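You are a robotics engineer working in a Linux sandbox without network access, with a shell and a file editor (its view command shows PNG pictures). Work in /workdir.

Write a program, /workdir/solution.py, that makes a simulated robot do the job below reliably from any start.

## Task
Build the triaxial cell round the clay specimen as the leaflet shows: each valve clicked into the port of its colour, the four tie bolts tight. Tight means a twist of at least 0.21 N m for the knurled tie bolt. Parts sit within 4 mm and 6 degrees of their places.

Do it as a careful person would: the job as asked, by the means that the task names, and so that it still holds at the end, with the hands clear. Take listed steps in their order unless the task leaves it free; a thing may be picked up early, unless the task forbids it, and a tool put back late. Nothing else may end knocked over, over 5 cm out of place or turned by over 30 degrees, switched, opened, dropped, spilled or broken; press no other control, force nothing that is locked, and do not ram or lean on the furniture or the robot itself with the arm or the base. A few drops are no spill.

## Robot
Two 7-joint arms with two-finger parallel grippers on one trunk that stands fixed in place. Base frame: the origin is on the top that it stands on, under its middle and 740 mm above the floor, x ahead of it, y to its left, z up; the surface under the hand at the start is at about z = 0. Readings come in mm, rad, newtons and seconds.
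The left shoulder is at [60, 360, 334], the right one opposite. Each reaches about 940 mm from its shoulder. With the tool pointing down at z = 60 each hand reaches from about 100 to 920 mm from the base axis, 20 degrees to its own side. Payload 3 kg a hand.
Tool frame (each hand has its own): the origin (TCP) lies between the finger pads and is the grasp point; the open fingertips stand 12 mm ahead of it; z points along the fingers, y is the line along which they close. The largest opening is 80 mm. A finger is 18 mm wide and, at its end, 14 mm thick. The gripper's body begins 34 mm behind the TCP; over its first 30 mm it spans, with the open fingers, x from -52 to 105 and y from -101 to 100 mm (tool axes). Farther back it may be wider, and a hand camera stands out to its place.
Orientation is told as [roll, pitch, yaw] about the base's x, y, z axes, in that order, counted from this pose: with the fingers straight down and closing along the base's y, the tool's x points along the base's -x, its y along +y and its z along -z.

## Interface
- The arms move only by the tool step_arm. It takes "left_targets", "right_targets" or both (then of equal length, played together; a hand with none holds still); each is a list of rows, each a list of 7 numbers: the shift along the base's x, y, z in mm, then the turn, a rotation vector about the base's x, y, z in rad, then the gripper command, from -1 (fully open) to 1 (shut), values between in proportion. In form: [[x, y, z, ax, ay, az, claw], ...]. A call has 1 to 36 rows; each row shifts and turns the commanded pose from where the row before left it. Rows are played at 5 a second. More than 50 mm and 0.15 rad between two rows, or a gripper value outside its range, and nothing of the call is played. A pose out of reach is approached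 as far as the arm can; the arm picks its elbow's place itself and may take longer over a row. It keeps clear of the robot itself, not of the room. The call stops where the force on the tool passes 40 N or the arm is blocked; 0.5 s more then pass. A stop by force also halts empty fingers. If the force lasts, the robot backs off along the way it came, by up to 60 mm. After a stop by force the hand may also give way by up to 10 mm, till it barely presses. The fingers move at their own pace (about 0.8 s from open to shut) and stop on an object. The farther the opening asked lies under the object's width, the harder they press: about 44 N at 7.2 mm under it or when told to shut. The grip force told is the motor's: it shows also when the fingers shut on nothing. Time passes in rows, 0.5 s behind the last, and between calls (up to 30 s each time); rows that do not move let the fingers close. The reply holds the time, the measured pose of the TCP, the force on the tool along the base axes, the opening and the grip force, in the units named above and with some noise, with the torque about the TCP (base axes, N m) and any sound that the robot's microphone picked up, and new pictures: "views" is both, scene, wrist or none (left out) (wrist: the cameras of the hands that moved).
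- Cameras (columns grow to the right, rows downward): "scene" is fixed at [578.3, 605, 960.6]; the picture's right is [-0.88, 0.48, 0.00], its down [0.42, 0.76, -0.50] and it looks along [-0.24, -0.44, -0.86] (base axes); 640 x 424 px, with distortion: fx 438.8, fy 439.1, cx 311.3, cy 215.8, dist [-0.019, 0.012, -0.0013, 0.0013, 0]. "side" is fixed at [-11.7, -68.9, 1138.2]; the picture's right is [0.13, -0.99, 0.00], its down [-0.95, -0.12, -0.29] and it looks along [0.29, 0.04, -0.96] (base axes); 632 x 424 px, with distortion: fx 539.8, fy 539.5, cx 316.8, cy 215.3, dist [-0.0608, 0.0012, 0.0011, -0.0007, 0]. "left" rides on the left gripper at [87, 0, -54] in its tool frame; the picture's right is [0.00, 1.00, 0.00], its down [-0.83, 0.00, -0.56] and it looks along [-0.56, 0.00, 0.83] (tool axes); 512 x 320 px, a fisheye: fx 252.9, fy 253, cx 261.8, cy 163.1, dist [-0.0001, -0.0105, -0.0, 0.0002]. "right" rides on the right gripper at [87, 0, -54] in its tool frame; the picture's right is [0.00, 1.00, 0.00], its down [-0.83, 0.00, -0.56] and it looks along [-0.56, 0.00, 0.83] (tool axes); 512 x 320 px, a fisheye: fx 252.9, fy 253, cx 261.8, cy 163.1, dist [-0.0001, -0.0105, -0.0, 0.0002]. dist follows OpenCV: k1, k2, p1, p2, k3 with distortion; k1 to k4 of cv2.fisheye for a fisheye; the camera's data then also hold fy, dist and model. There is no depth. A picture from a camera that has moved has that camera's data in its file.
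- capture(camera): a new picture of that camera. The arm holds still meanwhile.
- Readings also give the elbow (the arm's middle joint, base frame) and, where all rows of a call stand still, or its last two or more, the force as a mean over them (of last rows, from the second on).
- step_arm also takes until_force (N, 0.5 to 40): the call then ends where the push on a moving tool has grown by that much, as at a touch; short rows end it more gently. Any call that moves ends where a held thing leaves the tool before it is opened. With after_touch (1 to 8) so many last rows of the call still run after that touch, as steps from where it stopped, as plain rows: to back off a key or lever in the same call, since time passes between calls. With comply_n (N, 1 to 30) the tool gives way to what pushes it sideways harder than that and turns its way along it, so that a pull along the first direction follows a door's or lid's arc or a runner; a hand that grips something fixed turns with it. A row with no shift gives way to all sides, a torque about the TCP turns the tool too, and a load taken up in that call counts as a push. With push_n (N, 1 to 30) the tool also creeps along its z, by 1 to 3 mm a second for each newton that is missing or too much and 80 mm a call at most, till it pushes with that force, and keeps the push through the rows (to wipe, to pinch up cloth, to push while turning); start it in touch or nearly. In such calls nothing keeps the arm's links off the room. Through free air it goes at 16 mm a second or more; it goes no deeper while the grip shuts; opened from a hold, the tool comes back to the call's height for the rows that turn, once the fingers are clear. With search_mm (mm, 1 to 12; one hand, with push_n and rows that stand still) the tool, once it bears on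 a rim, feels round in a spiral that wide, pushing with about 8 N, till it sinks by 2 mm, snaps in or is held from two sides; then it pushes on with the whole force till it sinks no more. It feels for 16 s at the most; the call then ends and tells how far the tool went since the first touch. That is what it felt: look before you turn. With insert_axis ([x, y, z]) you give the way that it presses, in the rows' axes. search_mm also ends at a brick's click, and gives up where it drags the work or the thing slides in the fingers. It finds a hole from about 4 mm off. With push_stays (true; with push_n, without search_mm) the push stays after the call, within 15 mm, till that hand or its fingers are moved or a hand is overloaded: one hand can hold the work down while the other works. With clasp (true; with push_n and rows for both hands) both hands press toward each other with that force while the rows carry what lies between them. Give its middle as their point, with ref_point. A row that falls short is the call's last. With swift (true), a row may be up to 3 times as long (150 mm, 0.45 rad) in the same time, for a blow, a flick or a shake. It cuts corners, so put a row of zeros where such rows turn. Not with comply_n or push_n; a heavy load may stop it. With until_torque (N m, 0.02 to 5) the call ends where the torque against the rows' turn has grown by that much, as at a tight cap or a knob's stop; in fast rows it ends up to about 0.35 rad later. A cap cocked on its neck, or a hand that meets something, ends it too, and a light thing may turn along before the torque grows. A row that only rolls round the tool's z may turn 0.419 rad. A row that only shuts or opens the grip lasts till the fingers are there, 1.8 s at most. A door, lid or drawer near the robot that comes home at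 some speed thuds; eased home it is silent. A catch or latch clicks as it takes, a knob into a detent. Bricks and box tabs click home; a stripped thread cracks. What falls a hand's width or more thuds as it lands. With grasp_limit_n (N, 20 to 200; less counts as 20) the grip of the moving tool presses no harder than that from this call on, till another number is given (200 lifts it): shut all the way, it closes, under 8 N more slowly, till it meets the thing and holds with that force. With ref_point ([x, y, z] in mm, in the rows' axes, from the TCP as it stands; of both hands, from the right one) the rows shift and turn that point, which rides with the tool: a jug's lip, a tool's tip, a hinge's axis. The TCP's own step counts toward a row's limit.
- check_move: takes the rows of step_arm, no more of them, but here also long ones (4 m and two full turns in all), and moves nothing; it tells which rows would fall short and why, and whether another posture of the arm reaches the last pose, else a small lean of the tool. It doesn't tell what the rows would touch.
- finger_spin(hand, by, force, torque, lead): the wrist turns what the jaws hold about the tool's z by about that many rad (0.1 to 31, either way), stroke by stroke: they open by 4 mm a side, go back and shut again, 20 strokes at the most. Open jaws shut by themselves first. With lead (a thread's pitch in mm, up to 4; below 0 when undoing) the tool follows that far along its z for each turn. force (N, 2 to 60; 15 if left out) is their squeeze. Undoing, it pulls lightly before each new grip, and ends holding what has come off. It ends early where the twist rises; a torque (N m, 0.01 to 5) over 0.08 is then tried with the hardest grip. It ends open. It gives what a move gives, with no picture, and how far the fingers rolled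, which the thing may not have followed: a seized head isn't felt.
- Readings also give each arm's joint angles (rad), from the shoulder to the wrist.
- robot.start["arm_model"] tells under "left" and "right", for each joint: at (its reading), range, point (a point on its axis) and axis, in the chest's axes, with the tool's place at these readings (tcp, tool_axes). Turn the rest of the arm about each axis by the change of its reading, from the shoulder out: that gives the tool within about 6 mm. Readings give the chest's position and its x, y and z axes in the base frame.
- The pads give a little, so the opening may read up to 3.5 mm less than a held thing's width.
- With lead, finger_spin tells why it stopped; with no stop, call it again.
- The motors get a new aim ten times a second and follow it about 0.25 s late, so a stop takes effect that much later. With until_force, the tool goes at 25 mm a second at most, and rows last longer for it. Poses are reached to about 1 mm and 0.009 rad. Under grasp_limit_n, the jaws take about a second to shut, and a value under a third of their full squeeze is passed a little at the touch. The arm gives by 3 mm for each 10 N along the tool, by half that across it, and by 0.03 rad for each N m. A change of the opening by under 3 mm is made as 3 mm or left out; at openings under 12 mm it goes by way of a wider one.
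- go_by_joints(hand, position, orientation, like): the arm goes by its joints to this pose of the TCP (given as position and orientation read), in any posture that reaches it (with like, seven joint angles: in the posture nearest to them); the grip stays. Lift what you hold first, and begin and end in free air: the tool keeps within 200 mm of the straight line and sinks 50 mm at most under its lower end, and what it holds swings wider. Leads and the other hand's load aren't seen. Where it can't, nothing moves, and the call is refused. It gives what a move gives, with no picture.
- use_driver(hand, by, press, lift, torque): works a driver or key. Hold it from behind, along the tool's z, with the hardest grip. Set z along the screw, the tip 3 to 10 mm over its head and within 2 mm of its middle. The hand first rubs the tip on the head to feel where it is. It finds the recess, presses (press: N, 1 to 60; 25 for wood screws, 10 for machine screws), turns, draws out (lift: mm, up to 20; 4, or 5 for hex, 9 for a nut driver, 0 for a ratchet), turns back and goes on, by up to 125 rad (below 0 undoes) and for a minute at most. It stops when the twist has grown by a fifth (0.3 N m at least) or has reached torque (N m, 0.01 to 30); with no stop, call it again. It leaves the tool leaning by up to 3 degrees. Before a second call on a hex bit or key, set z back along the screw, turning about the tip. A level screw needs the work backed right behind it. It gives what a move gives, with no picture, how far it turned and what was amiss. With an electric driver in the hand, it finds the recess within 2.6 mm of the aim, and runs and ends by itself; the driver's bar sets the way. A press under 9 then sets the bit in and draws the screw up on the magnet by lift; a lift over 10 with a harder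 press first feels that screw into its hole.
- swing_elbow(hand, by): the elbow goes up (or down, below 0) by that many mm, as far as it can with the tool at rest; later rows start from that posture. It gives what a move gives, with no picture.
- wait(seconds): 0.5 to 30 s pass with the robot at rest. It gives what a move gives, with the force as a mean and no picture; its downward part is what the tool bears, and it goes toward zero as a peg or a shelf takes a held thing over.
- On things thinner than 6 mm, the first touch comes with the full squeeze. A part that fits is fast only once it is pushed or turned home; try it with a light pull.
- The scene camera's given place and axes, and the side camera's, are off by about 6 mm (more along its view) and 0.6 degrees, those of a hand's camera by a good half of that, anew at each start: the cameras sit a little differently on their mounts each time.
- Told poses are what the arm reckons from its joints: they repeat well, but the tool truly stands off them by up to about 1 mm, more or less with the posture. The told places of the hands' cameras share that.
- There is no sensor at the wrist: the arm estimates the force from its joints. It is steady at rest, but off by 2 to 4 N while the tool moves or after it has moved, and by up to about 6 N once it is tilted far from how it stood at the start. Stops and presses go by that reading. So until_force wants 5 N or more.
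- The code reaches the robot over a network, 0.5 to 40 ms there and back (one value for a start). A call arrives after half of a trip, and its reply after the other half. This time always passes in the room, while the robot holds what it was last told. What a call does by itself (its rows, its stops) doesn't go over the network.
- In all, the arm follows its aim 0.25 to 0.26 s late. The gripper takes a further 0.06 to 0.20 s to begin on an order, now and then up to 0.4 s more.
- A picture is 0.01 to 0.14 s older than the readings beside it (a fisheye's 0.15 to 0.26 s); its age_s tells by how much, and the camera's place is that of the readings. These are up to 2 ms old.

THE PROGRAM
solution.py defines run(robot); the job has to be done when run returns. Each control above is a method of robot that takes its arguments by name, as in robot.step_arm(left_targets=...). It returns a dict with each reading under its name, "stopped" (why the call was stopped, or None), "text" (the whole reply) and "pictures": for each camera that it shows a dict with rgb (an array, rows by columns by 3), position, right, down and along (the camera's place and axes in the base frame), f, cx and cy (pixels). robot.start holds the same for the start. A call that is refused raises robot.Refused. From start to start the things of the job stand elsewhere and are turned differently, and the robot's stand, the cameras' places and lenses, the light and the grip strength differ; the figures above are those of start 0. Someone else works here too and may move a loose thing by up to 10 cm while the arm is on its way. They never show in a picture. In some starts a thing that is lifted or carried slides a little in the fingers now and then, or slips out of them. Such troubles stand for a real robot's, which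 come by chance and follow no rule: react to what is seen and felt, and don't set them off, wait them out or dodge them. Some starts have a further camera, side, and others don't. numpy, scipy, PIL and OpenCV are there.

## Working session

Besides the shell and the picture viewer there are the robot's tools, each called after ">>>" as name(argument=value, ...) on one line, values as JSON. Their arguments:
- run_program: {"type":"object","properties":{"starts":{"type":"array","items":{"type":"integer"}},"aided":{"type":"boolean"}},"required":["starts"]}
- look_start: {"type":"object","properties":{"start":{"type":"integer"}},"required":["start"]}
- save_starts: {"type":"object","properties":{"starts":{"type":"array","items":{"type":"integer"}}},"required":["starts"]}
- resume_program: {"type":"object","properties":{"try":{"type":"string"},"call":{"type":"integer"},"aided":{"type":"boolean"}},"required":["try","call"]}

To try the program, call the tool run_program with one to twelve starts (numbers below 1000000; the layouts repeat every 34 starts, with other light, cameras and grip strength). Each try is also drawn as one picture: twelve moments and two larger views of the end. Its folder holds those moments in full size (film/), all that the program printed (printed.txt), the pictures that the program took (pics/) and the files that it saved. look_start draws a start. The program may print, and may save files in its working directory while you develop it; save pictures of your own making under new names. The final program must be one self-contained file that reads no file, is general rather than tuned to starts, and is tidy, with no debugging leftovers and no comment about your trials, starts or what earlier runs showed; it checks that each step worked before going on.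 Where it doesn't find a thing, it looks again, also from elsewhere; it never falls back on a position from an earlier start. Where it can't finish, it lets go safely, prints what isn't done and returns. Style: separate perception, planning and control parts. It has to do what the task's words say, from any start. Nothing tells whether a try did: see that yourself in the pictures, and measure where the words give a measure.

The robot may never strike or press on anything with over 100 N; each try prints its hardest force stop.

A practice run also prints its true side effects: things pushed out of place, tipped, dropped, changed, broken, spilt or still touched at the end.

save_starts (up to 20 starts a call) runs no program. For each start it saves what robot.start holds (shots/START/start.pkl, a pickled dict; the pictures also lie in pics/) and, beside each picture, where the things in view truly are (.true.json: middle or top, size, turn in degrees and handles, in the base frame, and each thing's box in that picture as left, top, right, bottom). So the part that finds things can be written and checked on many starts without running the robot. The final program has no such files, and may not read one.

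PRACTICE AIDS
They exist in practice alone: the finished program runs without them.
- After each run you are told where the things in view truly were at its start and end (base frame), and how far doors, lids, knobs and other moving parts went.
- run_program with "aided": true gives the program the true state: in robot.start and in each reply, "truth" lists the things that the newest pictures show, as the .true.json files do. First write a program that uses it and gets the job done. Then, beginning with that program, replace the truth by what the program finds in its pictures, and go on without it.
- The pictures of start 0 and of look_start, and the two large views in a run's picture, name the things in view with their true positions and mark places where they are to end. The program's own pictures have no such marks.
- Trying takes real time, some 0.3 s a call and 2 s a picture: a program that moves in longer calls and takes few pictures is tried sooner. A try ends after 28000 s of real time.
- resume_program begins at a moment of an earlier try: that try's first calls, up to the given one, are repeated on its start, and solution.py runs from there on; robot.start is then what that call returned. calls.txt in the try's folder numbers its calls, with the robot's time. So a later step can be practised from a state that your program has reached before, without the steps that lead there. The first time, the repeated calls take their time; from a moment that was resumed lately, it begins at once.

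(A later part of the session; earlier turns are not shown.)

```bash
cd /workdir && cat src/e_kin.py src/f_plan.py
```

```text
# ============================================================================
# Planning: the arms, the room and ways through it
# ============================================================================

def beads(a, b, radius, spacing=0.7):
    """Spheres (x, y, z, r) along a line."""
    a, b = np.array(a, float), np.array(b, float)
    count = int(np.ceil(norm(b - a) / (radius * spacing))) + 1
    return np.c_[np.linspace(a, b, count), np.full(count, radius)]


def hand_spheres(side):
    """The gripper's body, its camera and the wrist's last link, in the tool frame."""
    parts = [beads([0, -82, z], [0, 82, z], 23, 0.9) for z in (-58, -84)]
    parts += [beads([x, -94, -42], [x, 94, -42], 9, 1.4) for x in (-12, 12)]
    parts += [beads([0, y, -43], [0, y, -95], 10, 1.5) for y in (-93, 93)]
    parts += [beads([-41, -8, z], [-41, 8, z], 14, 1.2) for z in (-55, -72)]
    parts += [beads([92, -4, -60], [92, 4, -60], 18), beads([82, 0, -70], [35, 0, -98], 15, 1.2),
              beads([0, 0, -122], [0, 0, -160], 47), beads([0, -70, -126], [0, 74, -126], 25, 1.0),
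              beads([0, -98, -85], [0, -98, -118], 14, 1.2)]
    return np.vstack(parts) * [1, -side, 1, 1]


def finger_spheres(opening):
    half = []
    for x in (-5, 5):
        half += [beads([x, 4.5, 7.5], [x, 4.5, -6], 4.7, 1.0), beads([x, 9.5, 7.5], [x, 10.5, -6], 4.7, 1.0)]
    half.append(beads([0, 11, -12], [0, 17, -30], 11.5))
    half = np.vstack(half) + [0, opening / 2, 0, 0]
    return np.vstack([half, half * [1, -1, 1, 1]])


class Chain:
    """One arm's kinematics and shape.  Methods take joint angles as arrays (..., 7)."""

    LEVER = 300.0

    def __init__(self, start, hand):
        model = start["arm_model"][hand]
        chest = Pose(start["chest position"], np.array(start["chest axes"], float).T)
        self.side = 1 if hand == "left" else -1
        self.zero = np.array(model["at"])
        self.low, self.high = np.array(model["range"]).T
        self.points = chest(model["point"])
        self.axes = unit(np.array(model["axis"]) @ chest.R.T)
        self.tool = chest * Pose(model["tcp"], Rotation.from_matrix(np.array(model["tool_axes"]).T).as_matrix())
        self.shoulder = self.points[0]
        self.skew = np.array([np.cross(np.eye(3), a) for a in self.axes])
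        self.link_of, self.links = self._link_spheres()
        self.hand = hand_spheres(self.side)

    def _link_spheres(self):
        shoulder, _, upper, elbow, wrist, _, last = self.points
        axes, inward = self.axes, -self.side * self.axes[5]
        fore = unit(axes[4] * dot(axes[4], wrist - elbow))
        root = wrist - fore * dot(wrist - elbow, fore)
        hub = last + self.tool.axis * dot(wrist - last, self.tool.axis)
        groups = [(0, beads(shoulder - 72 * axes[1], shoulder + 72 * axes[1], 60, 1.2)),
                  (2, beads(shoulder + 0.35 * (upper - shoulder), shoulder + 0.85 * (upper - shoulder), 63)),
                  (3, beads(elbow - 58 * axes[3], elbow + 58 * axes[3], 58, 1.0)),
                  (3, beads(root + 60 * fore, root + 170 * fore, 61)),
                  (4, beads(wrist - 175 * fore + 50 * inward, wrist - 50 * fore + 85 * inward, 44)),
                  (4, beads(wrist, wrist + 76 * inward, 56)),
                  (5, beads(hub - 45 * self.tool.axis, hub + 20 * self.tool.axis, 52)),
                  (5, beads(wrist, hub, 50)[1:-1])]
        return np.concatenate([[k] * len(g) for k, g in groups]), np.vstack([g for _, g in groups])

    def motions(self, q):
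        """How each link has turned and shifted from the model's posture."""
        delta = np.asarray(q, float) - self.zero
        R, t = np.eye(3), np.zeros(3)
        Rs, ts = [], []
        for k in range(7):
            angle = delta[..., k, None, None]
            own = np.eye(3) + np.sin(angle) * self.skew[k] + (1 - np.cos(angle)) * (self.skew[k] @ self.skew[k])
            after = R @ own
            t = t + (R - after) @ self.points[k]
            R = after
            Rs.append(R)
            ts.append(t)
        return np.stack(Rs, -3), np.stack(ts, -2)

    def forward(self, q):
        R, t = self.motions(q)
        return R[..., 6, :, :] @ self.tool.p + t[..., 6, :], R[..., 6, :, :] @ self.tool.R

    def pose(self, q):
        return Pose(*self.forward(q))

    def spheres(self, q, carried):
        """Centres (..., n, 3) of the links' spheres, then of those carried in the tool frame."""
        R, t = self.motions(q)
        links = np.einsum("...kij,kj->...ki", R[..., self.link_of, :, :], self.links[:, :3]) + t[..., self.link_of, :]
        held = self.tool(carried[:, :3]) @ np.swapaxes(R[..., 6, :, :], -1, -2) + t[..., 6, None, :]
        return np.concatenate([links, held], -2)

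    def slack(self, q):
        """How far the joint that is nearest to its end is from it."""
        return np.minimum(q - self.low, self.high - q).min(-1)

    def jacobian(self, q):
        """The tool's position and rotation, and (..., 7, 6) how each joint moves them."""
        Rs, ts = self.motions(q)
        p = Rs[..., 6, :, :] @ self.tool.p + ts[..., 6, :]
        axes = np.einsum("...kij,kj->...ki", Rs, self.axes)
        pivots = np.einsum("...kij,kj->...ki", Rs, self.points) + ts
        J = np.concatenate([np.cross(axes, p[..., None, :] - pivots) / self.LEVER, axes], -1)
        return p, Rs[..., 6, :, :] @ self.tool.R, J

    def track(self, q, p, R, rounds=3):
        """The posture that the arm comes to when its tool makes a short move to (p, R)."""
        for _ in range(rounds):
            here, axes, J = self.jacobian(q)
            error = np.concatenate([(p - here) / self.LEVER, np.cross(axes, R, axis=-2).sum(-1) / 2], -1)
            normal = np.swapaxes(J, -1, -2) @ J + 1e-4 * np.eye(6)
            q = q + (J @ np.linalg.solve(normal, error[..., None]))[..., 0]
        return q

    def to_ask_for(self, q):
        """go_by_joints lets the elbow drift towards the joints' middles: ask for a little less."""
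        swing = np.linalg.svd(self.jacobian(q)[2])[0][:, 6]
        asked = q - 0.06 * swing * (swing @ ((self.low + self.high) / 2 - q))
        return np.clip(asked, self.low + 0.01, self.high - 0.01)

    def postures(self, p, R, count=72):
        """All postures, sampled by the last joint, for tool poses (n, 3), (n, 3, 3).

        Returns the index of the pose that each belongs to, and the joint angles.
        """
        shoulder, _, upper, elbow, wrist, _, last = self.points
        axes = self.axes
        upper_len, fore_len = norm(elbow - shoulder), norm(wrist - elbow)
        roll = np.linspace(self.low[6], self.high[6], count + 2)[1:-1]
        back = turn(np.outer(self.zero[6] - roll, axes[6]))
        whole = (R @ self.tool.R.T)[:, None]
        link6 = whole @ back
        w = (p + whole[:, 0] @ (last - self.tool.p))[:, None] + link6 @ (wrist - last)
        a6, a7 = link6 @ axes[5], link6 @ axes[6]
        reach = norm(w - shoulder)
        line = unit(w - shoulder)
        at_wrist = (reach ** 2 + fore_len ** 2 - upper_len ** 2) / (2 * reach * fore_len)
        at_shoulder = (reach ** 2 + upper_len ** 2 - fore_len ** 2) / (2 * reach * upper_len)
        fore_sign, upper_sign = np.sign(dot(axes[4], wrist - elbow)), np.sign(dot(axes[2], elbow - shoulder))
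        with np.errstate(invalid="ignore", divide="ignore"):
            cone5 = np.arccos(at_wrist) + angle_between(axes[4] * fore_sign, wrist - elbow)
            cone3 = np.arccos(at_shoulder) + angle_between(axes[2] * upper_sign, elbow - shoulder)
            e1 = unit(a6 - line * dot(a6, line)[..., None])
            swing = np.arccos(dot(a6, line) / (np.tan(cone5) * dot(a6, e1)))
        bend = np.sign(dot(axes[3], np.cross(elbow - shoulder, wrist - shoulder)))

        def twist(before, about, after):
            return np.arctan2(dot(np.cross(before, after), about), dot(before, after) - dot(before, about) * dot(after, about))

        found = []
        for way, flip in itertools.product((1, -1), (1, -1)):
            out = e1 * np.cos(swing)[..., None] + way * np.cross(line, e1) * np.sin(swing)[..., None]
            a5 = fore_sign * (line * np.cos(cone5)[..., None] - out * np.sin(cone5)[..., None])
            a3 = upper_sign * (line * np.cos(cone3)[..., None] + out * np.sin(cone3)[..., None])
            a2 = flip * unit(np.cross(axes[0], a3))
            now = [EX, axes[0], a2, a3, bend * np.cross(out, line), a5, a6, a7]
            then = [EX, *axes]
            q = [self.zero[k] + twist(*now[k:k + 3]) - twist(*then[k:k + 3]) for k in range(6)]
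            found.append(np.stack([*q, np.broadcast_to(roll, reach.shape)], -1))
        middle = (self.low + self.high) / 2
        q = middle + wrap(np.concatenate(found, 1) - middle)
        valid = np.nan_to_num(self.slack(q), nan=-1) > 0
        return np.nonzero(valid)[0], q[valid]


def load_spheres(name, held):
    """Spheres round a part that the tool holds at the pose held."""
    kind = kind_of(name)
    if kind == "plate":
        parts = [beads([x, -46, 10], [x, 46, 10], 14, 1.3) for x in (-46, -15, 15, 46)]
    elif kind == "ring":
        parts = [np.c_[circle(43, 2.5, 16), np.full(16, 4.5)]]
    elif kind == "chamber":
        parts = [beads([0, 0, 46], [0, 0, 94], 48), np.c_[circle(38, 9, 16), np.full(16, 10)]]
    else:
        parts = []
        for radius, bottom, top in TURNED[kind]:
            if top - bottom >= 2 * radius:
                parts.append(beads([0, 0, bottom + radius], [0, 0, top - radius], radius * 1.2, 1.5))
            else:
                half = (top - bottom) / 2
                parts.append(np.c_[circle(radius - half, bottom + half, 8), np.full(8, half + 1)])
    spheres = np.vstack(parts)
    return np.c_[held(spheres[:, :3]), spheres[:, 3]]


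def robot_solids(chain):
    """The foot and column that an arm stands on."""
    foot = Pose([*chain.shoulder[:2], 0])
    shapes = [Solid.cylinder(72, 0, 80), Solid.cylinder(60, 0, 300), Solid.block((-160, 15), (-95, 95), (0, 18)),
              Solid.block((-145, 15), (-72, 72), (0, 85)), Solid.block((-115, 10), (-60, 60), (0, 120))]
    return [s.at(foot) for s in shapes]


MAST = [Solid.cylinder(46, 0, 85), Solid.block((-118, 74), (-30, 30), (80, 110)),
        Solid.cylinder(21, 0, 1000).at(Pose([-4, 0, 100], turn(-EY * 0.212)))]


class Room:
    """Tells how near one arm comes to everything else.  Gaps are capped at FAR."""

    FAR = 60.0
    LINK_MARGIN = 18.0

    def __init__(self, chain, other, other_spheres, solids, shunned):
        self.chain, self.shunned = chain, shunned
        self.own = robot_solids(chain)
        self.solids = solids + MAST + robot_solids(other)
        self.other = np.vstack([other_spheres, beads(other.shoulder * [1, 1, 0.2], other.shoulder, 56, 1.2)])
        self.other[self.other[:, 3] > 40, 3] += self.LINK_MARGIN

    def gaps(self, centres, radii, solids):
        """Each sphere's distance from the solids."""
        gaps = np.full(centres.shape[:-1], self.FAR)
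        radii = np.broadcast_to(radii, gaps.shape)
        for solid in solids:
            extent = np.abs(solid.pose.R) @ (solid.half + solid.rounding * vec(1, 1, 0)) + self.FAR
            near = centres[..., 2] - radii < solid.pose.p[2] + extent[2]
            for k in (0, 1):
                near &= np.abs(centres[..., k] - solid.pose.p[k]) - radii < extent[k]
            if near.any():
                gaps[near] = np.minimum(gaps[near], solid.distance(centres[near]) - radii[near])
        return gaps

    def from_other_arm(self, centres, radii):
        gaps = np.full(centres.shape[:-1], self.FAR)
        radii = np.broadcast_to(radii, gaps.shape)
        where, size = self.other[:, :3], self.other[:, 3]
        low, high = (where - size[:, None]).min(0) - self.FAR, (where + size[:, None]).max(0) + self.FAR
        near = ((centres + radii[..., None] > low) & (centres - radii[..., None] < high)).all(-1)
        if near.any():
            gaps[near] = (cdist(centres[near], where) - size).min(1) - radii[near]
        return gaps

    def tool_gaps(self, p, R, carried):
        """Gaps (..., n) of the carried spheres at tool poses, whatever the posture."""
        centres = carried[:, :3] @ np.swapaxes(R, -1, -2) + p[..., None, :]
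        return self.gaps(centres, carried[:, 3], self.solids + self.own)

    def arm_gaps(self, q, carried):
        """Gaps (..., n) of the links' spheres, then of the carried ones."""
        chain = self.chain
        centres = chain.spheres(q, carried)
        radii = vec(chain.links[:, 3], carried[:, 3])
        link = vec(chain.link_of, np.full(len(carried), 6))
        gaps = np.minimum(self.gaps(centres, radii, self.solids), self.from_other_arm(centres, radii))
        gaps[..., link == 0] = np.maximum(gaps[..., link == 0], self.FAR)
        outer, far = link >= 3, (link >= 4) & (radii > 12)
        gaps[..., outer] = np.minimum(gaps[..., outer], self.gaps(centres[..., outer, :], radii[outer], self.own))
        for k in np.flatnonzero(link <= 2):
            apart = norm(centres[..., far, :] - centres[..., k, None, :]) - radii[far] - radii[k]
            gaps[..., far] = np.minimum(gaps[..., far], apart + 10)
        lifted = np.flatnonzero(radii > 8)
        gaps[..., lifted] = np.minimum(gaps[..., lifted], centres[..., lifted, 2] - radii[lifted])
        return gaps, centres[..., 2] - radii


def ease(gaps, radii):
    """One figure for a set of gaps, in which fingers need less room than links.

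    15 is comfortable and 3 is the least that will do.
    """
    return (gaps * np.interp(radii, [5, 12, 25, 45], [3.5, 1.5, 1.3, 0.6])).min(-1)


def crowding(clearance):
    return np.where(clearance < 3, np.inf, np.maximum(18 - clearance, 0) ** 2 / 25)


def between(way, count):
    """Positions and rotations at count steps along each leg of a way of poses."""
    p, R = [way[0].p], [way[0].R]
    share = np.arange(1, count + 1)[:, None] / count
    for a, b in zip(way, way[1:]):
        twist = a.twist_to(b)
        p.extend(a.p + share * twist[:3])
        R.extend(turn(share * twist[3:]) @ a.R)
    return np.array(p), np.array(R)


# A way is a list of tool poses joined by straight moves.  It is entered at its last pose.
Option = namedtuple("Option", "cost way note")
Plan = namedtuple("Plan", "cost hand option entry inner")


def follow(room, q, p, R, carried):
    """Costs of running through the poses (n, steps) from postures q, and the last postures."""
    chain = room.chain
    radii = vec(chain.links[:, 3], carried[:, 3])
    cost, worst = np.zeros(len(q)), np.full(len(q), np.inf)
    q = q.copy()
    for k in range(p.shape[1]):
        live = np.flatnonzero(np.isfinite(cost))
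        moved = chain.track(q[live], p[live, k], R[live, k])
        slack = chain.slack(moved)
        sound = (slack > 0.04) & (np.abs(moved - q[live]).max(-1) < 0.6) & (moved[:, 3] > 0.62)
        sound &= norm(chain.forward(moved)[0] - p[live, k]) < 1.5
        q[live] = moved
        worst[live] = np.minimum(worst[live], ease(room.arm_gaps(moved, carried)[0], radii))
        strain = 25 * np.maximum(0.3 - slack, 0) ** 2 + 6 * np.maximum(1.0 - moved[:, 3], 0) ** 2
        cost[live] = np.where(sound & (worst[live] >= 3), np.maximum(cost[live], strain), np.inf)
    return cost + crowding(worst), q


def best_ways(room, hand, options, carried, now, steps=4, enough=3):
    """The cheapest options with postures for them, best first."""
    chain = room.chain
    if not options:
        return []
    p, R = map(np.array, zip(*(between(o.way, steps) for o in options)))
    own_cost = np.array([o.cost for o in options])
    bound = own_cost + crowding(ease(room.tool_gaps(p, R, carried), carried[:, 3]).min(-1))
    order = [k for k in np.argsort(bound, kind="stable") if np.isfinite(bound[k])]
    plans = []
    for first in range(0, len(order), 12):
        batch = np.array(order[first:first + 12])
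        if len(plans) >= enough and plans[0].cost < bound[batch[0]] + 1.5:
            break
        which, inner = chain.postures(p[batch, 0], R[batch, 0])
        keep = chain.slack(inner) > 0.04
        which, inner = batch[which[keep]], inner[keep]
        if not len(inner):
            continue
        cost, entry = follow(room, inner, p[which], R[which], carried)
        middle = (chain.low + chain.high) / 2
        cost += own_cost[which] + 0.25 * np.abs(entry - now).max(-1) + 0.1 * norm(entry - now)
        cost += 0.15 * ((inner - middle)[:, [0, 2, 4]] ** 2).sum(-1)
        for posture in room.shunned:
            cost += 8 * (np.minimum(norm(entry - posture), norm(inner - posture)) < 0.7)
        for k in np.unique(which):
            best = min(np.flatnonzero(which == k), key=cost.__getitem__)
            if np.isfinite(cost[best]):
                plans.append(Plan(cost[best], hand, options[k], entry[best], inner[best]))
        plans.sort(key=lambda plan: plan.cost)
    return plans


class Router:
    """Finds postures that lead from one posture to another by straight joint moves.

    The tool keeps well away from everything where it can, and near upright if asked.
    """

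    # Tries, gap to keep, height to keep and lean allowed, from generous to tight.
    STAGES = ((40, 35, 160, 0.35), (80, 25, 120, 0.7), (500, 15, 60, 1.5))

    def __init__(self, room, start, goal, carried, upright, rng):
        self.room, self.chain, self.carried, self.upright, self.rng = room, room.chain, carried, upright, rng
        self.ends = np.array([start, goal])
        self.end_gaps, self.end_heights = (np.min(v, -1) for v in room.arm_gaps(self.ends, carried))
        self.end_lean = self.lean(self.ends).max()

    def lean(self, q):
        return angle_between(self.chain.forward(q)[1][..., 2], -EZ)

    def advance(self, a, b, stage):
        """The farthest posture that is come to on the way from a to b."""
        _, margin, floor, lean = stage
        q = np.linspace(a, b, int(np.abs(b - a).max() / 0.04) + 3)
        gaps, heights = self.room.arm_gaps(q, self.carried)
        away = np.abs(q[:, None] - self.ends).max(-1)
        fits = gaps.min(-1) >= np.minimum(margin, (self.end_gaps - 2 + 50 * away).min(-1))
        fits &= heights.min(-1) >= np.minimum(floor, (self.end_heights - 8 + 120 * away).min(-1))
        fits &= self.lean(q) < self.end_lean + lean + (0 if self.upright else 0.6)
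        return b if fits.all() else q[max(fits.argmin() - 3, 0)]

    def sample(self, near):
        """A random posture, mostly with the tool higher and more upright than in posture near."""
        rng, chain = self.rng, self.chain
        q = near + rng.normal(0, rng.uniform(0.1, 0.7), 7)
        if rng.uniform() < 0.7:
            raised = chain.forward(near)[0] + vec(rng.normal(0, 70, 2), rng.uniform(0, 250))
            for share in (0.25, 0.5, 1.0):
                p, R = chain.forward(q)
                q = chain.track(q, p + share * (raised - p), turn(share * np.cross(R[:, 2], -EZ)) @ R, 1)
        return np.clip(q, chain.low + 0.08, chain.high - 0.08)

    def connect(self, stage):
        """Grows a tree of paths from either end until the two meet."""
        trees = [[[end]] for end in self.ends]

        def nearest(tree, q):
            return min(tree, key=lambda path: norm(path[-1] - q))

        grown = trees[0][0]
        for k in range(stage[0]):
            met = nearest(trees[1 - k % 2], grown[-1])
            if self.advance(grown[-1], met[-1], stage) is met[-1]:
                return grown + met[::-1] if k % 2 == 0 else met + grown[::-1]
            tree = trees[1 - k % 2]
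            pool = tree if self.rng.uniform() < 0.7 else trees[k % 2]
            target = self.sample(pool[self.rng.integers(len(pool))][-1])
            grown = nearest(tree, target)
            step = self.advance(grown[-1], target, stage)
            if norm(step - grown[-1]) > 0.1:
                grown = grown + [step]
                tree.append(grown)
        return None

    def shortened(self, path, stage):
        """The path without needless corners, and with the others cut as far as they can be."""
        k = 1
        while k < len(path) - 1:
            before, corner, after = path[k - 1:k + 2]
            middle = (before + after) / 2
            for share in (1.0, 0.7, 0.4, 0.0):
                cut = corner + share * (middle - corner)
                if self.advance(before, cut, stage) is cut and self.advance(cut, after, stage) is after:
                    break
            path[k:k + 1] = [] if share == 1.0 else [cut]
            k += share != 1.0
        return path

    def route(self):
        """The postures after the start, or None."""
        for stage in self.STAGES:
            path = self.connect(stage)
            if path:
                return self.shortened(self.shortened(path, stage), stage)[1:]
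        return None


def legs(chain, start, goal):
    """A straight joint move, cut into pieces in which the tool goes nearly straight."""
    p = chain.forward(np.linspace(start, goal, 9))[0]
    bulge = norm(p - np.linspace(p[0], p[-1], 9)).max()
    if bulge < 90 and p[:, 2].min() > min(p[0, 2], p[-1, 2]) - 25 and np.abs(goal - start)[:6].max() < 1.6:
        return [goal]
    middle = (start + goal) / 2
    return legs(chain, start, middle) + legs(chain, middle, goal)
```

```bash
cd /workdir && cat src/g_moves.py src/h_ctrl.py
```

```text
# ============================================================================
# Planning: where a hand may go to look, to grasp and to put down
# ============================================================================

YAWS = np.radians(np.arange(-180, 180, 15))
SURVEY_POINTS = [(470, 60), (130, 110), (250, 260), (480, 290), (480, 540), (230, 550)]


def standing(cost, pose):
    return Option(cost, [pose, pose], None)


def parking_options(side):
    return [standing(abs(yaw - 1), Pose.tool(vec(260, side * 740, 430), side * yaw)) for yaw in (1.0, 0.7, 1.3)]


def viewing_options(eye, point, distance, yaw=0.0, insist=0.3):
    """Tool poses that aim the hand's camera at a point, best of all from straight above."""
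    options = []
    for turned, tilt, farther in itertools.product(YAWS[::2], (0.6, 0.45, 0.3), (0, 50, 120)):
        sight = Pose.tool(point, yaw + turned, tilt).R @ eye.mount([0, 0, distance + farther])
        cost = 3 * (0.6 - tilt) + insist * abs(turned) + farther / 200
        options.append(standing(cost, Pose.tool(point - sight, yaw + turned, tilt)))
    return options


def hovering_options(point, height, yaw):
    """Upright tool poses straight above a point, near that height and yaw."""
    return [standing(4 * abs(turned) + higher / 30, Pose.tool(vec(point[:2], height + higher), yaw + turned))
            for turned in (0, 0.3, -0.3, 0.6, -0.6) for higher in (0, 30, 60, 100, 150)]


# height and offset place the TCP on the part; width is what the jaws then read.
Grip = namedtuple("Grip", "height offset opening force width release lean")
GRIPS = {
    "valve": Grip(45, 0, 32, 200, 19, 28, 0.0),
    "ring": Grip(13, 43, 22, 30, 6.8, 16, 0.0),
    "stone": Grip(13, 0, 52, 30, 36.5, 46, 0.0),
    "specimen": Grip(62, 0, 52, 20, 37.8, 48, 0.5),
    "cap": Grip(16, 0, 52, 30, 37.2, 48, 0.4),
    "chamber": Grip(134, 43, 22, 200, 7, 16, 0.3),
    "plate": Grip(35, 0, 48, 200, 32, 44, 0.3),
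    "bolt": Grip(184, 0, 42, 200, 27.5, 38, 0.3),
    "piston": Grip(106, 0, 28, 200, 12, 22, 0.3),
    "anvil": Grip(16, 0, 40, 30, 25.6, 36, 0.4),
}
# A part that lies or stands on its head is held low, so that the other hand can take its top.
LOW_GRIPS = {
    "valve": Grip(19, 0, 28, 200, 15, 28, 0.0),
    "specimen": Grip(32, 0, 52, 20, 37.8, 48, 0.0),
    "cap": Grip(3, 0, 52, 30, 37.2, 48, 0.0),
    "bolt": Grip(125, 0, 22, 200, 7.5, 20, 0.0),
    "piston": Grip(58, 0, 26, 200, 11.5, 24, 0.0),
    "anvil": Grip(3, 0, 40, 30, 25.6, 36, 0.0),
}
HOVER = 60.0


def from_above(cost, tool, lift=HOVER, note=None):
    return Option(cost, [tool, tool.shifted(lift * EZ)], note)


def grasps(name, pose):
    """The ways to grasp a part, whether it stands, lies or stands on its head."""
    kind, upness = kind_of(name), pose.axis[2]
    if upness > 0.8:
        return upright_grasps(pose, GRIPS[kind])
    if kind not in LOW_GRIPS:
        return []
    grip = LOW_GRIPS[kind]
    if upness < -0.8:
        return upright_grasps(pose, grip._replace(height=grip.height - 4))
    point = pose(grip.height * EZ) + 5 * EZ
    point[2] = max(point[2], 13.5)
    return [from_above(5 * abs(askew) + 10 * abs(tilt), Pose.tool(point, bearing(pose.axis) + askew, tilt), note=grip)
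            for askew in (0, 0.2, -0.2) for tilt in (0, 0.15, -0.15)]


def upright_grasps(pose, grip):
    tilts = sorted({share * grip.lean for share in (-1, -0.5, 0, 0.5, 1)})
    lean = turn_onto(EZ, pose.axis * np.sign(pose.axis[2]))
    options = []
    for yaw, tilt, offset in itertools.product(YAWS, tilts, sorted({grip.offset, -grip.offset})):
        R = lean @ Pose.tool(pose.p, yaw, tilt).R
        options.append(from_above(8 * abs(tilt), Pose(pose(grip.height * EZ) + offset * R[:, 1], R), HOVER + 15, grip))
    return options


def pinches(pose):
    """Any grasps of a lying valve that will do for taking it out of a tight corner."""
    rim = [np.linspace([0, -r, z], [0, r, z], 21) for r, *ends in TURNED["valve"] for z in ends]
    rim += [np.linspace([0, s * r, a], [0, s * r, b], 21) for r, a, b in TURNED["valve"] for s in (1, -1)]
    rim = np.vstack(rim) @ [np.zeros(3), np.cross(EZ, pose.axis), pose.axis] + pose.p
    options = []
    for askew in np.radians(np.arange(0, 360, 10)):
        yaw = bearing(pose.axis) + askew
        x, y = rim @ heading(yaw), rim @ heading(yaw + np.pi / 2)
        for middle in np.arange(x.min() + 2, x.max(), 2.0):
            pad, swept = np.abs(x - middle) < 8, np.abs(x - middle) < 11
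            low, high = y[swept].min(), y[swept].max()
            first, second = x[pad & (y < y[pad].min() + 0.6)], x[pad & (y > y[pad].max() - 0.6)]
            skew = max(first.min() - second.max(), second.min() - first.max(), 0) / np.ptp(y[pad])
            off_side = abs(wrap(askew, np.pi))
            if (skew < 0.35 and np.ptp(y[pad]) > 40) or (off_side < 0.55 and np.ptp(y[pad]) > 14):
                point = middle * heading(yaw) + (low + high) / 2 * heading(yaw + np.pi / 2) + (pose(23.5 * EZ)[2] + 5) * EZ
                opening = 6 * np.ceil((high - low + 5) / 6)
                grip = Grip(dot(point - pose.p, pose.axis), 0, opening, 30, None, opening + 3, 0)
                cost = 5 * abs(wrap(askew, np.pi / 2)) + abs(middle - pose(26 * EZ) @ heading(yaw)) / 8
                options += [from_above(cost + 6 * abs(tilt), Pose.tool(point + 3 * abs(tilt) * EZ, yaw, tilt), HOVER, grip)
                            for tilt in (0, 0.35, -0.35, 0.7, -0.7)]
    return options


def lowest_point(solids):
    return min(s.pose.p[2] - np.abs(s.pose.R[2]) @ s.half - s.rounding * norm(s.pose.R[2, :2]) for s in solids)


def free_spots(room, tool, name, held, carried):
    """Ways to put a held part down on an open stretch of table, where it is easy to grasp again."""
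    if tool.axis[2] > -0.9:
        tool = Pose(tool.p, turn_onto(tool.axis, -EZ) @ tool.R)
    tool = tool.shifted(-min(lowest_point(solids_of({name: tool * held})) - 0.5, tool.p[2] - 13.5) * EZ)
    shifts = np.vstack([circle(distance, 0, 16) for distance in (25, 50, 80, 120, 170, 240)])
    twists = np.array([vec(shift, 0, 0, yaw) for shift in shifts for yaw in (0, 0.8, -0.8, 1.6, -1.6, 3.0)])
    tools = [tool.nudged(twist) for twist in twists]
    lying = abs((tool * held).axis[2]) < 0.8 and kind_of(name) in LOW_GRIPS
    retake = tool.inverse() * grasps(name, tool * held)[0].way[0] if lying else Pose()
    p, R = map(np.array, zip(*((t(retake.p), t.R @ retake.R) for t in tools)))
    load = load_spheres(name, held)
    clear = np.array([room.tool_gaps(t.p, t.R, load).min() for t in tools])
    cost = crowding(ease(room.tool_gaps(p, R, carried) - 6, carried[:, 3])) + np.maximum(35 - clear, 0) / 3
    cost += norm(twists[:, :3]) / 60 + np.abs(twists[:, 5]) / 2
    return [from_above(c, t) for c, gap, t in zip(cost, clear, tools)
            if np.isfinite(c) and gap > 8 and 90 < t.p[0] < 500 and abs(t.p[1]) < 420]


def closed_on(tool, pose, grip):
    """Where a part lies in the tool frame once the jaws have shut on it and squared it."""
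    held = tool.inverse() * pose
    point = held(grip.height * EZ)
    squared = turn_onto(held.axis, EY * np.sign(held.axis[1]) if abs(held.axis[1]) > 0.7 else unit(held.axis * [1, 0, 1]))
    point[1] = np.sign(point[1]) * grip.offset
    return Pose(point - squared @ held.axis * grip.height, squared @ held.R)


def aligned(tool, held, point, axis=EZ, square_to=None):
    """The pose near that tool pose which sets a held part on a point and along an axis.

    With square_to, its sides also come parallel to that yaw.
    """
    R = turn_onto(tool.R @ held.axis, axis) @ tool.R
    if square_to is not None:
        R = turn(EZ * wrap(square_to - bearing(R @ held.R[:, 0]), np.pi / 2)) @ R
    return Pose(point - R @ held.p, R)


def setting_options(held, point, lift, square_to=None):
    yaws = YAWS if square_to is None else YAWS[::6]
    return [from_above(0, aligned(Pose.tool(point, yaw), held, point, EZ, square_to), lift) for yaw in yaws]


def backed_off(tool, by=HOVER):
    return tool.shifted(-by * tool.axis)


def offering_options(held, height, side):
    """Ways for a hand on that side to hold a part out, top first, to the other hand."""
    options = []
    best_slope = np.clip(0.8 - 0.5 * np.arctan2(held.axis[2], -held.axis[0]), 0, 0.9)
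    for x, y, z, yaw, slope in itertools.product((330, 250, 410), (0, -80, 80), (300, 380, 460), (0, 0.5, -0.5), (0, -0.3)):
        tool = Pose.tool([x, y, z], yaw - side * np.pi / 2, -best_slope - slope)
        axis = tool.R @ -EX
        tool = aligned(tool, held, tool.p - height * axis, axis)
        cost = abs(x - 330) / 150 + abs(y) / 150 + (z - 300) / 60 + abs(yaw) + abs(slope)
        options.append(Option(cost, [tool, backed_off(tool)], None))
    return options


def taking_options(giver, part, grip):
    """Grasps, from its top, of a part that another tool holds low."""
    closing = unit(giver.R[:, 1] - part.axis * dot(giver.R[:, 1], part.axis))
    options = []
    for y, tilt in itertools.product((closing, -closing), (0, 0.2, -0.2, 0.4, -0.4)):
        tool = Pose(part(grip.height * EZ), turn(tilt * y) @ np.array([np.cross(y, -part.axis), y, -part.axis]).T)
        options.append(Option(3 - 3 * dot(tool.R[:, 0], giver.axis) + 15 * abs(tilt), [tool, backed_off(tool)], grip))
    return options


Stroke = namedtuple("Stroke", "angle opening")


def winding_options(head, angles):
    """Ways to come down on a bolt's head and to turn it by strokes."""
    options = []
    for yaw, angle in itertools.product(YAWS[::2], angles):
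        way = [Pose.tool(head, yaw - share * angle) for share in (1, 2 / 3, 1 / 3, 0)] + [Pose.tool(head + 45 * EZ, yaw)]
        options.append(Option(1.5 * (max(angles) - angle), way, Stroke(angle, GRIPS["bolt"].release)))
    return options


# ============================================================================
# Control
# ============================================================================

class Trouble(Exception):
    """A step did not go as planned; it can be tried again."""


class Arm:
    """One arm with its gripper and camera."""

    OPEN = 80.0

    def __init__(self, rig, hand):
        self.rig, self.robot, self.hand = rig, rig.robot, hand
        self.chain = Chain(rig.robot.start, hand)
        self.eye = Eye()
        if hand in rig.robot.start["pictures"]:
            self.eye.note(self.pose, rig.robot.start["pictures"][hand])
        self.asked_opening = self.OPEN
        self.load = self.held = self.grip = None
        self.way_out = None
        self.shunned = []

    def reading(self, name):
        return np.array(self.rig.reply[f"{self.hand}_{name}"], float)

    @property
    def q(self):
        return self.reading("joint angles")

    @property
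    def pose(self):
        return Pose(self.reading("position"), Rotation.from_euler("xyz", self.reading("orientation")).as_matrix() @ TOOL_DOWN)

    @property
    def opening(self):
        return float(self.reading("width"))

    @property
    def holds(self):
        return self.load is not None and self.opening > 0.45 * self.grip.width

    def carried(self, opening=None, load=True):
        """Spheres round all that rides with the tool."""
        parts = [self.chain.hand, finger_spheres(self.opening if opening is None else opening)]
        if load and self.load:
            parts.append(load_spheres(self.load, self.held))
        return np.vstack(parts)

    def spheres(self, q=None, load=True):
        """Spheres round the whole arm, as it stands or in posture q."""
        carried = self.carried(load=load)
        centres = self.chain.spheres(self.q if q is None else q, carried)
        return np.c_[centres, vec(self.chain.links[:, 3], carried[:, 3])]

    def call(self, control, **arguments):
        try:
            self.rig.reply = getattr(self.robot, control)(**arguments)
        except self.robot.Refused as refusal:
            raise Trouble(f"{control} was refused: {refusal}") from None
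        self.rig.sounds += [line for line in self.rig.reply["text"].splitlines() if line.startswith("heard")]
        return self.rig.reply

    def play(self, twists, **options):
        """Plays rows; returns why they were stopped, or None."""
        rows = [[*map(float, twist), 1 - 2 * self.asked_opening / self.OPEN] for twist in twists]
        for first in range(0, len(rows), 36):
            reply = self.call("step_arm", **{f"{self.hand}_targets": rows[first:first + 36]}, **options)
            if reply["stopped"]:
                return reply["stopped"]
        return None

    def shift(self, twist, speed, **options):
        count = int(np.ceil(max(norm(twist[:3]) / (speed / 5), norm(twist[3:]) / 0.1, 1)))
        return self.play([twist / count] * count, **options)

    def glide(self, pose, speed=100.0, **options):
        """A straight move that is meant to meet nothing."""
        stopped = self.shift(self.pose.twist_to(pose), speed, **options)
        if stopped or norm(self.pose.p - pose.p) > 6:
            raise Trouble(f"the {self.hand} hand did not arrive: {stopped or 'out of reach'}")

    def settle(self, pose, within=0.5, lever=60.0, tries=3):
        """Trims the tool's pose, which a single move reaches to about 1 mm."""
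        for _ in range(tries):
            twist = self.pose.twist_to(pose)
            if norm(twist[:3]) < within + 0.2 and norm(twist[3:5]) * lever < within:
                break
            self.glide(pose, 40)

    def feel(self, by, force=6.0, speed=10.0):
        """Moves until the tool is pushed back with that force; tells whether it was."""
        return self.shift(vec(by, 0, 0, 0), speed, until_force=force) is not None

    def set_opening(self, opening, force=None):
        self.asked_opening = float(np.clip(opening, 0, self.OPEN))
        self.play([np.zeros(6)], **({} if force is None else {"grasp_limit_n": force}))

    def roll(self, angle, step=0.4, **options):
        """Turns about the tool's own axis, clockwise as seen from the wrist."""
        count = int(np.ceil(abs(angle) / step))
        return self.play([vec(0, 0, 0, self.pose.axis * angle / count)] * count, **options)

    def feel_for_hole(self, width, force=9):
        self.play([np.zeros(6)], push_n=force, search_mm=width)

    def rest(self, seconds=0.5):
        self.call("wait", seconds=seconds)

    def go_to_posture(self, q):
        """A straight joint move.  One that is refused is made in halves, a short one by rows."""
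        pose = self.chain.pose(q)
        try:
            reply = self.call("go_by_joints", hand=self.hand, position=pose.p.tolist(),
                              orientation=Rotation.from_matrix(pose.R @ TOOL_DOWN).as_euler("xyz").tolist(),
                              like=self.chain.to_ask_for(q).tolist())
        except Trouble:
            if np.abs(q - self.q).max() < 0.12:
                return self.glide(pose)
            self.go_to_posture((self.q + q) / 2)
            return self.go_to_posture(q)
        if reply["stopped"]:
            raise Trouble(f"the {self.hand} arm was stopped on its way: {reply['stopped']}")

    def distance_from(self, q):
        """How far any part of the arm is from where it would be in posture q."""
        here, there = self.chain.spheres(np.array([self.q, q]), self.chain.hand)
        return norm(here - there).max()


class Rig:
    """Both arms, and what is known of the things around them."""

    def __init__(self, robot):
        self.robot, self.reply = robot, robot.start
        self.arms = {hand: Arm(self, hand) for hand in ("left", "right")}
        self.things = {}
        self.sounds = []
        self.rng = np.random.default_rng(0)

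    def other(self, arm):
        return self.arms["right" if arm.hand == "left" else "left"]

    def room(self, arm, without=(), other_q=None):
        other = self.other(arm)
        spheres = other.spheres(other_q, other.load not in without)
        return Room(arm.chain, other.chain, spheres, solids_of(self.things, without), arm.shunned)

    def look(self, arm):
        """A picture from an arm's camera, taken at rest."""
        arm.rest()
        picture = self.robot.capture(camera=arm.hand)["pictures"][arm.hand]
        arm.eye.note(arm.pose, picture)
        links = arm.spheres()[np.flatnonzero(arm.chain.link_of < 4)]
        view = View(picture, arm.eye, arm.opening, np.vstack([links, self.other(arm).spheres(load=False)]))
        return view.behind(MAST + [s for a in self.arms.values() for s in robot_solids(a.chain)])

    def travel(self, arm, goal):
        """Takes an arm to a posture through free air."""
        for _ in range(4):
            if arm.distance_from(goal) < 3:
                return
            path = Router(self.room(arm), arm.q, goal, arm.carried(), arm.load is not None, self.rng).route()
            if path is None:
                raise Trouble(f"no way for the {arm.hand} arm")
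            for leg in [leg for a, b in zip([arm.q] + path, path) for leg in legs(arm.chain, a, b)]:
                arm.go_to_posture(leg)
                if arm.distance_from(leg) > 30:
                    break
            else:
                return
        raise Trouble(f"the {arm.hand} arm does not take the planned posture")
```

```bash
cd /workdir && cat src/j_job.py
```

```text
# ============================================================================
# The job
# ============================================================================

WayOut = namedtuple("WayOut", "point direction")


class Workshop:
    """The robot's moves, looks and grasps, of which the steps of the job are made."""

    def __init__(self, robot):
        self.rig = Rig(robot)
        self.things, self.arms = self.rig.things, list(self.rig.arms.values())
        self.parked = {}
        self.fitted = []
        self.lost = {}

    # ---- getting about ----

    def plans(self, arm, options, without=(), opening=None, load=True, other_q=None):
        """The options that the arm can follow, best first."""
        room = self.rig.room(arm, without, other_q)
        steps = 1 if all(o.way[0] is o.way[-1] for o in options) else 4
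        return best_ways(room, arm.hand, options, arm.carried(opening, load), arm.q, steps)

    def best_for_either(self, options, name):
        """The best plan of either arm for grasping a part, with the other arm parked; or None."""
        plans = []
        for arm, opening in itertools.product(self.arms, sorted({option.note.opening for option in options})):
            group = [option for option in options if option.note.opening == opening]
            plans += self.plans(arm, group, [name], opening, other_q=self.parked[self.rig.other(arm).hand])[:1]
        return min(plans, key=lambda plan: plan.cost, default=None)

    def travel(self, arm, posture):
        """A posture that the arm fails to come to is shunned from then on."""
        try:
            self.rig.travel(arm, posture)
        except Trouble:
            if arm.holds or not arm.load:
                arm.shunned.append(posture)
            raise

    def go(self, arm, options, **how):
        """Takes the arm to the entry of the best option, and returns that option."""
        plans = self.plans(arm, options, **how)
        if not plans:
            raise Trouble(f"the {arm.hand} hand has no room")
        self.travel(arm, plans[0].entry)
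        return plans[0].option

    def enter(self, plan):
        """Clears the other arm away, and brings the plan's arm to its entry."""
        arm = self.rig.arms[plan.hand]
        self.park(self.rig.other(arm))
        arm.set_opening(plan.option.note.opening)
        self.travel(arm, plan.entry)
        return arm

    def park(self, arm):
        if arm.hand not in self.parked:
            self.go(arm, parking_options(arm.chain.side))
            self.parked[arm.hand] = arm.q
        self.rig.travel(arm, self.parked[arm.hand])

    def approach(self, arm, tool, direction=EZ, short=0.0, guarded=0.0):
        """Lines up with a pose and goes straight in, to that much short of it; the guarded end goes by feel."""
        start = tool.shifted(direction * dot(arm.pose.p - tool.p, direction))
        if norm(arm.pose.twist_to(start) * vec(1, 1, 1, 100, 100, 100)) > 2:
            arm.glide(start, 60)
        arm.way_out = WayOut(start.p, direction)
        if dot(arm.pose.p - tool.p, direction) > short + guarded + 3:
            arm.glide(tool.shifted((short + guarded) * direction), 70)
        if guarded:
            arm.settle(tool.shifted((short + guarded) * direction))
            arm.glide(tool.shifted(short * direction), 25, until_force=9)
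        arm.settle(tool.shifted(short * direction))

    def lower(self, arm, tool, force=6.0, beyond=0.0, speed=8.0):
        """Lowers the load gently to a tool pose, or a little beyond; returns by how much it stayed short."""
        way = tool.p - arm.pose.p
        arm.feel(way + beyond * unit(way), force, speed)
        self.check_grip(arm)
        return dot(tool.p - arm.pose.p, unit(way))

    def leave(self, arm):
        """Takes the hand back out the way it came in."""
        if arm.way_out:
            point, direction = arm.way_out
            arm.glide(arm.pose.shifted(direction * dot(point - arm.pose.p, direction)), 80)
            arm.way_out = None

    # ---- looking ----

    def survey(self, yaw=0.0):
        """Pictures of the whole table, taken from above everything on it."""
        views = []
        self.things["unseen"] = Pose()
        try:
            for arm in self.arms:
                self.park(self.rig.other(arm))
                arm.set_opening(arm.OPEN)
                side, own = arm.chain.side, []
                for x, y in SURVEY_POINTS[::side]:
                    self.go(arm, viewing_options(arm.eye, vec(x, side * y, 0), 430, side * yaw, 0.3 + abs(yaw)))
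                    own.append(self.rig.look(arm))
                arm.eye.white = np.median([view.table_colour() for view in own], axis=0)
                views += own
        finally:
            del self.things["unseen"]
        return views

    def calibrate(self, arm):
        """Turns the hand round above the base, at two heights, to learn how its camera sits."""
        self.park(self.rig.other(arm))
        base, views = self.things["base"], []
        for height, yaws in ((260, (-3, -1, 1, 3)), (130, (3.4, 1.2, -1.2, -3.4))):
            for yaw in yaws:
                for plan in self.plans(arm, hovering_options(base([0, -24, 0]), height, yaw * np.pi / 4))[:1]:
                    self.travel(arm, plan.entry)
                    views.append(self.of(self.rig.look(arm), "base"))
        fit = calibrate(views, base)
        if fit is None or fit.quality < 0.7:
            raise Trouble(f"the {arm.hand} camera's pictures of the base do not agree")
        self.things["base"] = fit.pose
        return fit

    def get_bearings(self):
        """Finds all things on the table, and learns how the two cameras sit."""
        views = self.survey()
        stock = take_stock(views)
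        if len(stock) <= len(STOCK):
            views += self.survey(np.pi / 2)
            stock = take_stock(views)
        if not {"base", "leaflet", "bolt rack"} <= set(stock):
            raise Trouble("the base, the leaflet or the bolt rack is not seen")
        self.things.update(stock)
        for arm in self.arms[::-1]:
            self.calibrate(arm)
        self.things.update(take_stock(views), base=self.things["base"])

    def of(self, view, name):
        """The view as far as nothing else hides that part in it."""
        loads = {arm.load: arm.pose * arm.held for arm in self.arms if arm.load}
        return view.behind(solids_of({**self.things, **loads}, [name]))

    def note(self, name, pose):
        """Notes where a part is; what is fitted to the base goes along with it."""
        if name == "base":
            moved = pose * self.things["base"].inverse()
            self.things.update({part: moved * self.things[part] for part in self.fitted})
        self.things[name] = pose
        self.lost.pop(name, None)

    def locate(self, view, name):
        """Finds a resting part in a close view, at its known place or not far from it."""
        view, known = self.of(view, name), self.things[name]
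        fit = measure_around([view], name, known)
        pose = fit.pose if fit.quality > 0.5 else find([view], name, self.things, known.p, 130)
        if pose is None:
            self.lost[name] = known.p
            raise Trouble(f"the {name} is not where it was")
        self.note(name, pose)
        return pose

    def seek(self, name):
        """Looks for a part round where it was last, from several sides, and then all over the table."""
        if name != "base":
            self.things.pop(name, None)
        pose = None
        if name in self.lost:
            near = self.lost[name] * [1, 1, 0]
            free = [arm for arm in self.arms if not arm.load]
            arm = min(free, key=lambda arm: norm(arm.chain.shoulder - near))
            self.park(self.rig.other(arm))
            arm.set_opening(arm.OPEN)
            views = []
            for yaw in (0, 2.1, -2.1):
                self.go(arm, viewing_options(arm.eye, near + 50 * heading(yaw + np.pi), 310, yaw, 1.0))
                views.append(self.of(self.rig.look(arm), name))
            pose = find(views, name, self.things, near, 190, anyhow=True)
        for yaw in (0.0, np.pi / 2) if not any(arm.load for arm in self.arms) else ():
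            if pose is None:
                views = [self.of(view, name) for view in self.survey(yaw)]
                pose = find(views, name, self.things, TABLE_MIDDLE, TABLE_REACH, anyhow=True)
        if pose is None:
            raise Trouble(f"the {name} is not to be found")
        self.note(name, pose)

    # ---- grasping and letting go ----

    def check_grip(self, arm):
        if not arm.holds:
            raise Trouble(f"the {arm.load} has left the hand")

    def check_load(self, arm, view):
        """Makes sure that the hand still holds its load, and sees how it lies there now."""
        self.check_grip(arm)
        fit = measure_held(view, arm.load, arm.held)
        if fit.quality > 0.3:
            arm.held = fit.pose

    def grasp(self, arm, name, pose, grip):
        tool = arm.pose
        arm.set_opening(0, grip.force)
        width = arm.opening
        if abs(width - grip.width) > 3 if grip.width else width < 5:
            arm.set_opening(grip.opening)
            raise Trouble(f"the jaws shut to {width:.0f} mm on the {name}")
        arm.load, arm.grip, arm.held = name, grip._replace(width=width), closed_on(tool, pose, grip)

    def let_go(self, arm):
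        """Opens the jaws; returns where that leaves the load."""
        pose = arm.pose * arm.held
        arm.set_opening(arm.grip.release)
        arm.load = None
        return pose

    def pick(self, name, options_for):
        """Picks a part up by the best of options_for(pose), after a close look; returns the arm."""
        for _ in range(4):
            planned = self.things[name]
            plan = self.best_for_either(options_for(planned), name)
            if plan is None:
                raise Trouble(f"no hand has room at the {name}")
            arm, grip = self.enter(plan), plan.option.note
            pose = self.locate(self.rig.look(arm), name)
            shift = pose(grip.height * EZ) - planned(grip.height * EZ)
            if norm(shift) < 4 and angle_between(planned.axis, pose.axis) < 0.15:
                break
        else:
            raise Trouble(f"the {name} does not keep its place")
        swing = rotvec_of(turn_onto(planned.axis, pose.axis))
        try:
            self.approach(arm, plan.option.way[0].nudged(vec(shift, swing)), guarded=26)
            self.grasp(arm, name, pose, grip)
        except Trouble:
            arm.shunned.append(plan.inner)
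            raise
        del self.things[name]
        self.leave(arm)
        self.check_grip(arm)
        return arm

    def set_aside(self, arm):
        """Puts the load down on an open stretch of table."""
        name = arm.load
        self.park(self.rig.other(arm))
        spots = free_spots(self.rig.room(arm), arm.pose, name, arm.held, arm.carried(arm.grip.release, load=False))
        tool = self.go(arm, spots, opening=arm.grip.release, load=False).way[0]
        self.approach(arm, tool, short=20)
        self.lower(arm, tool, speed=15)
        pose = self.let_go(arm)
        self.things[name] = settled(name, pose)
        self.leave(arm)
        self.locate(self.rig.look(arm), name)

    def hand_over(self, giver):
        """Passes a part that is held low to the other hand, which takes its top; returns that arm."""
        taker, name = self.rig.other(giver), giver.load
        grip = GRIPS[kind_of(name)]
        self.check_load(giver, self.rig.look(giver))
        for _ in range(3):
            held = giver.held
            grip = grip._replace(height=max(grip.height, giver.grip.height + 24, held.inverse().p[2] + 24))
            for offer in self.plans(giver, offering_options(held, grip.height, giver.chain.side)):
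                tool = offer.option.way[0]
                takes = self.plans(taker, taking_options(tool, tool * held, grip), [name], grip.opening, other_q=offer.inner)
                if takes:
                    break
            else:
                self.set_aside(giver)
                raise Trouble(f"the hands have no room to pass the {name}")
            self.travel(giver, offer.inner)
            self.check_load(giver, self.rig.look(giver))
            if angle_between(held.axis, giver.held.axis) < 0.12:
                break
        taker.set_opening(grip.opening)
        self.travel(taker, takes[0].entry)
        view = self.rig.look(taker)
        self.check_grip(giver)
        pose = measure([view], name, giver.pose * giver.held, vec(1.5, 1.5, 1.5, 0.01, 0.01, 0.01), reach=6).pose
        take = min((o.way[0] for o in taking_options(giver.pose, pose, grip)), key=lambda t: norm(taker.pose.twist_to(t)[3:]))
        self.approach(taker, take, -take.axis, guarded=18)
        self.grasp(taker, name, pose, grip)
        self.let_go(giver)
        giver.way_out = WayOut(backed_off(giver.pose).p, -giver.pose.axis)
        self.leave(giver)
        self.leave(taker)
        return taker

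    def take(self, name):
        """Gets a part into a hand, by its top; returns the arm."""
        arm = next((arm for arm in self.arms if arm.load == name), None)
        if arm and arm.grip.width and arm.held.axis[2] < -0.85:
            return arm
        if arm and abs(arm.held.axis[1]) > 0.7:
            self.set_aside(arm)
            arm = None
        if arm is None:
            if name not in self.things:
                self.seek(name)
            for _ in range(3 if kind_of(name) == "valve" else 0):
                plan = self.best_for_either(grasps(name, self.things[name]), name)
                if plan and plan.cost < 7 or abs(self.things[name].axis[2]) > 0.8:
                    break
                self.set_aside(self.pick(name, pinches))
            arm = self.pick(name, lambda pose: grasps(name, pose))
        return arm if arm.held.axis[2] < -0.7 else self.hand_over(arm)

    def recover(self):
        """Brings the hands back into free air after a trouble, and looks for what has gone astray."""
        for arm in sorted(self.arms, key=lambda arm: arm.way_out is None):
            arm.rest()
            if arm.load and not arm.holds:
                self.lost[arm.load], arm.load = arm.pose.p, None
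            if not arm.load and arm.asked_opening == 0:
                arm.set_opening(arm.grip.release)
            self.leave(arm)
        for name in list(self.lost):
            self.seek(name)
```

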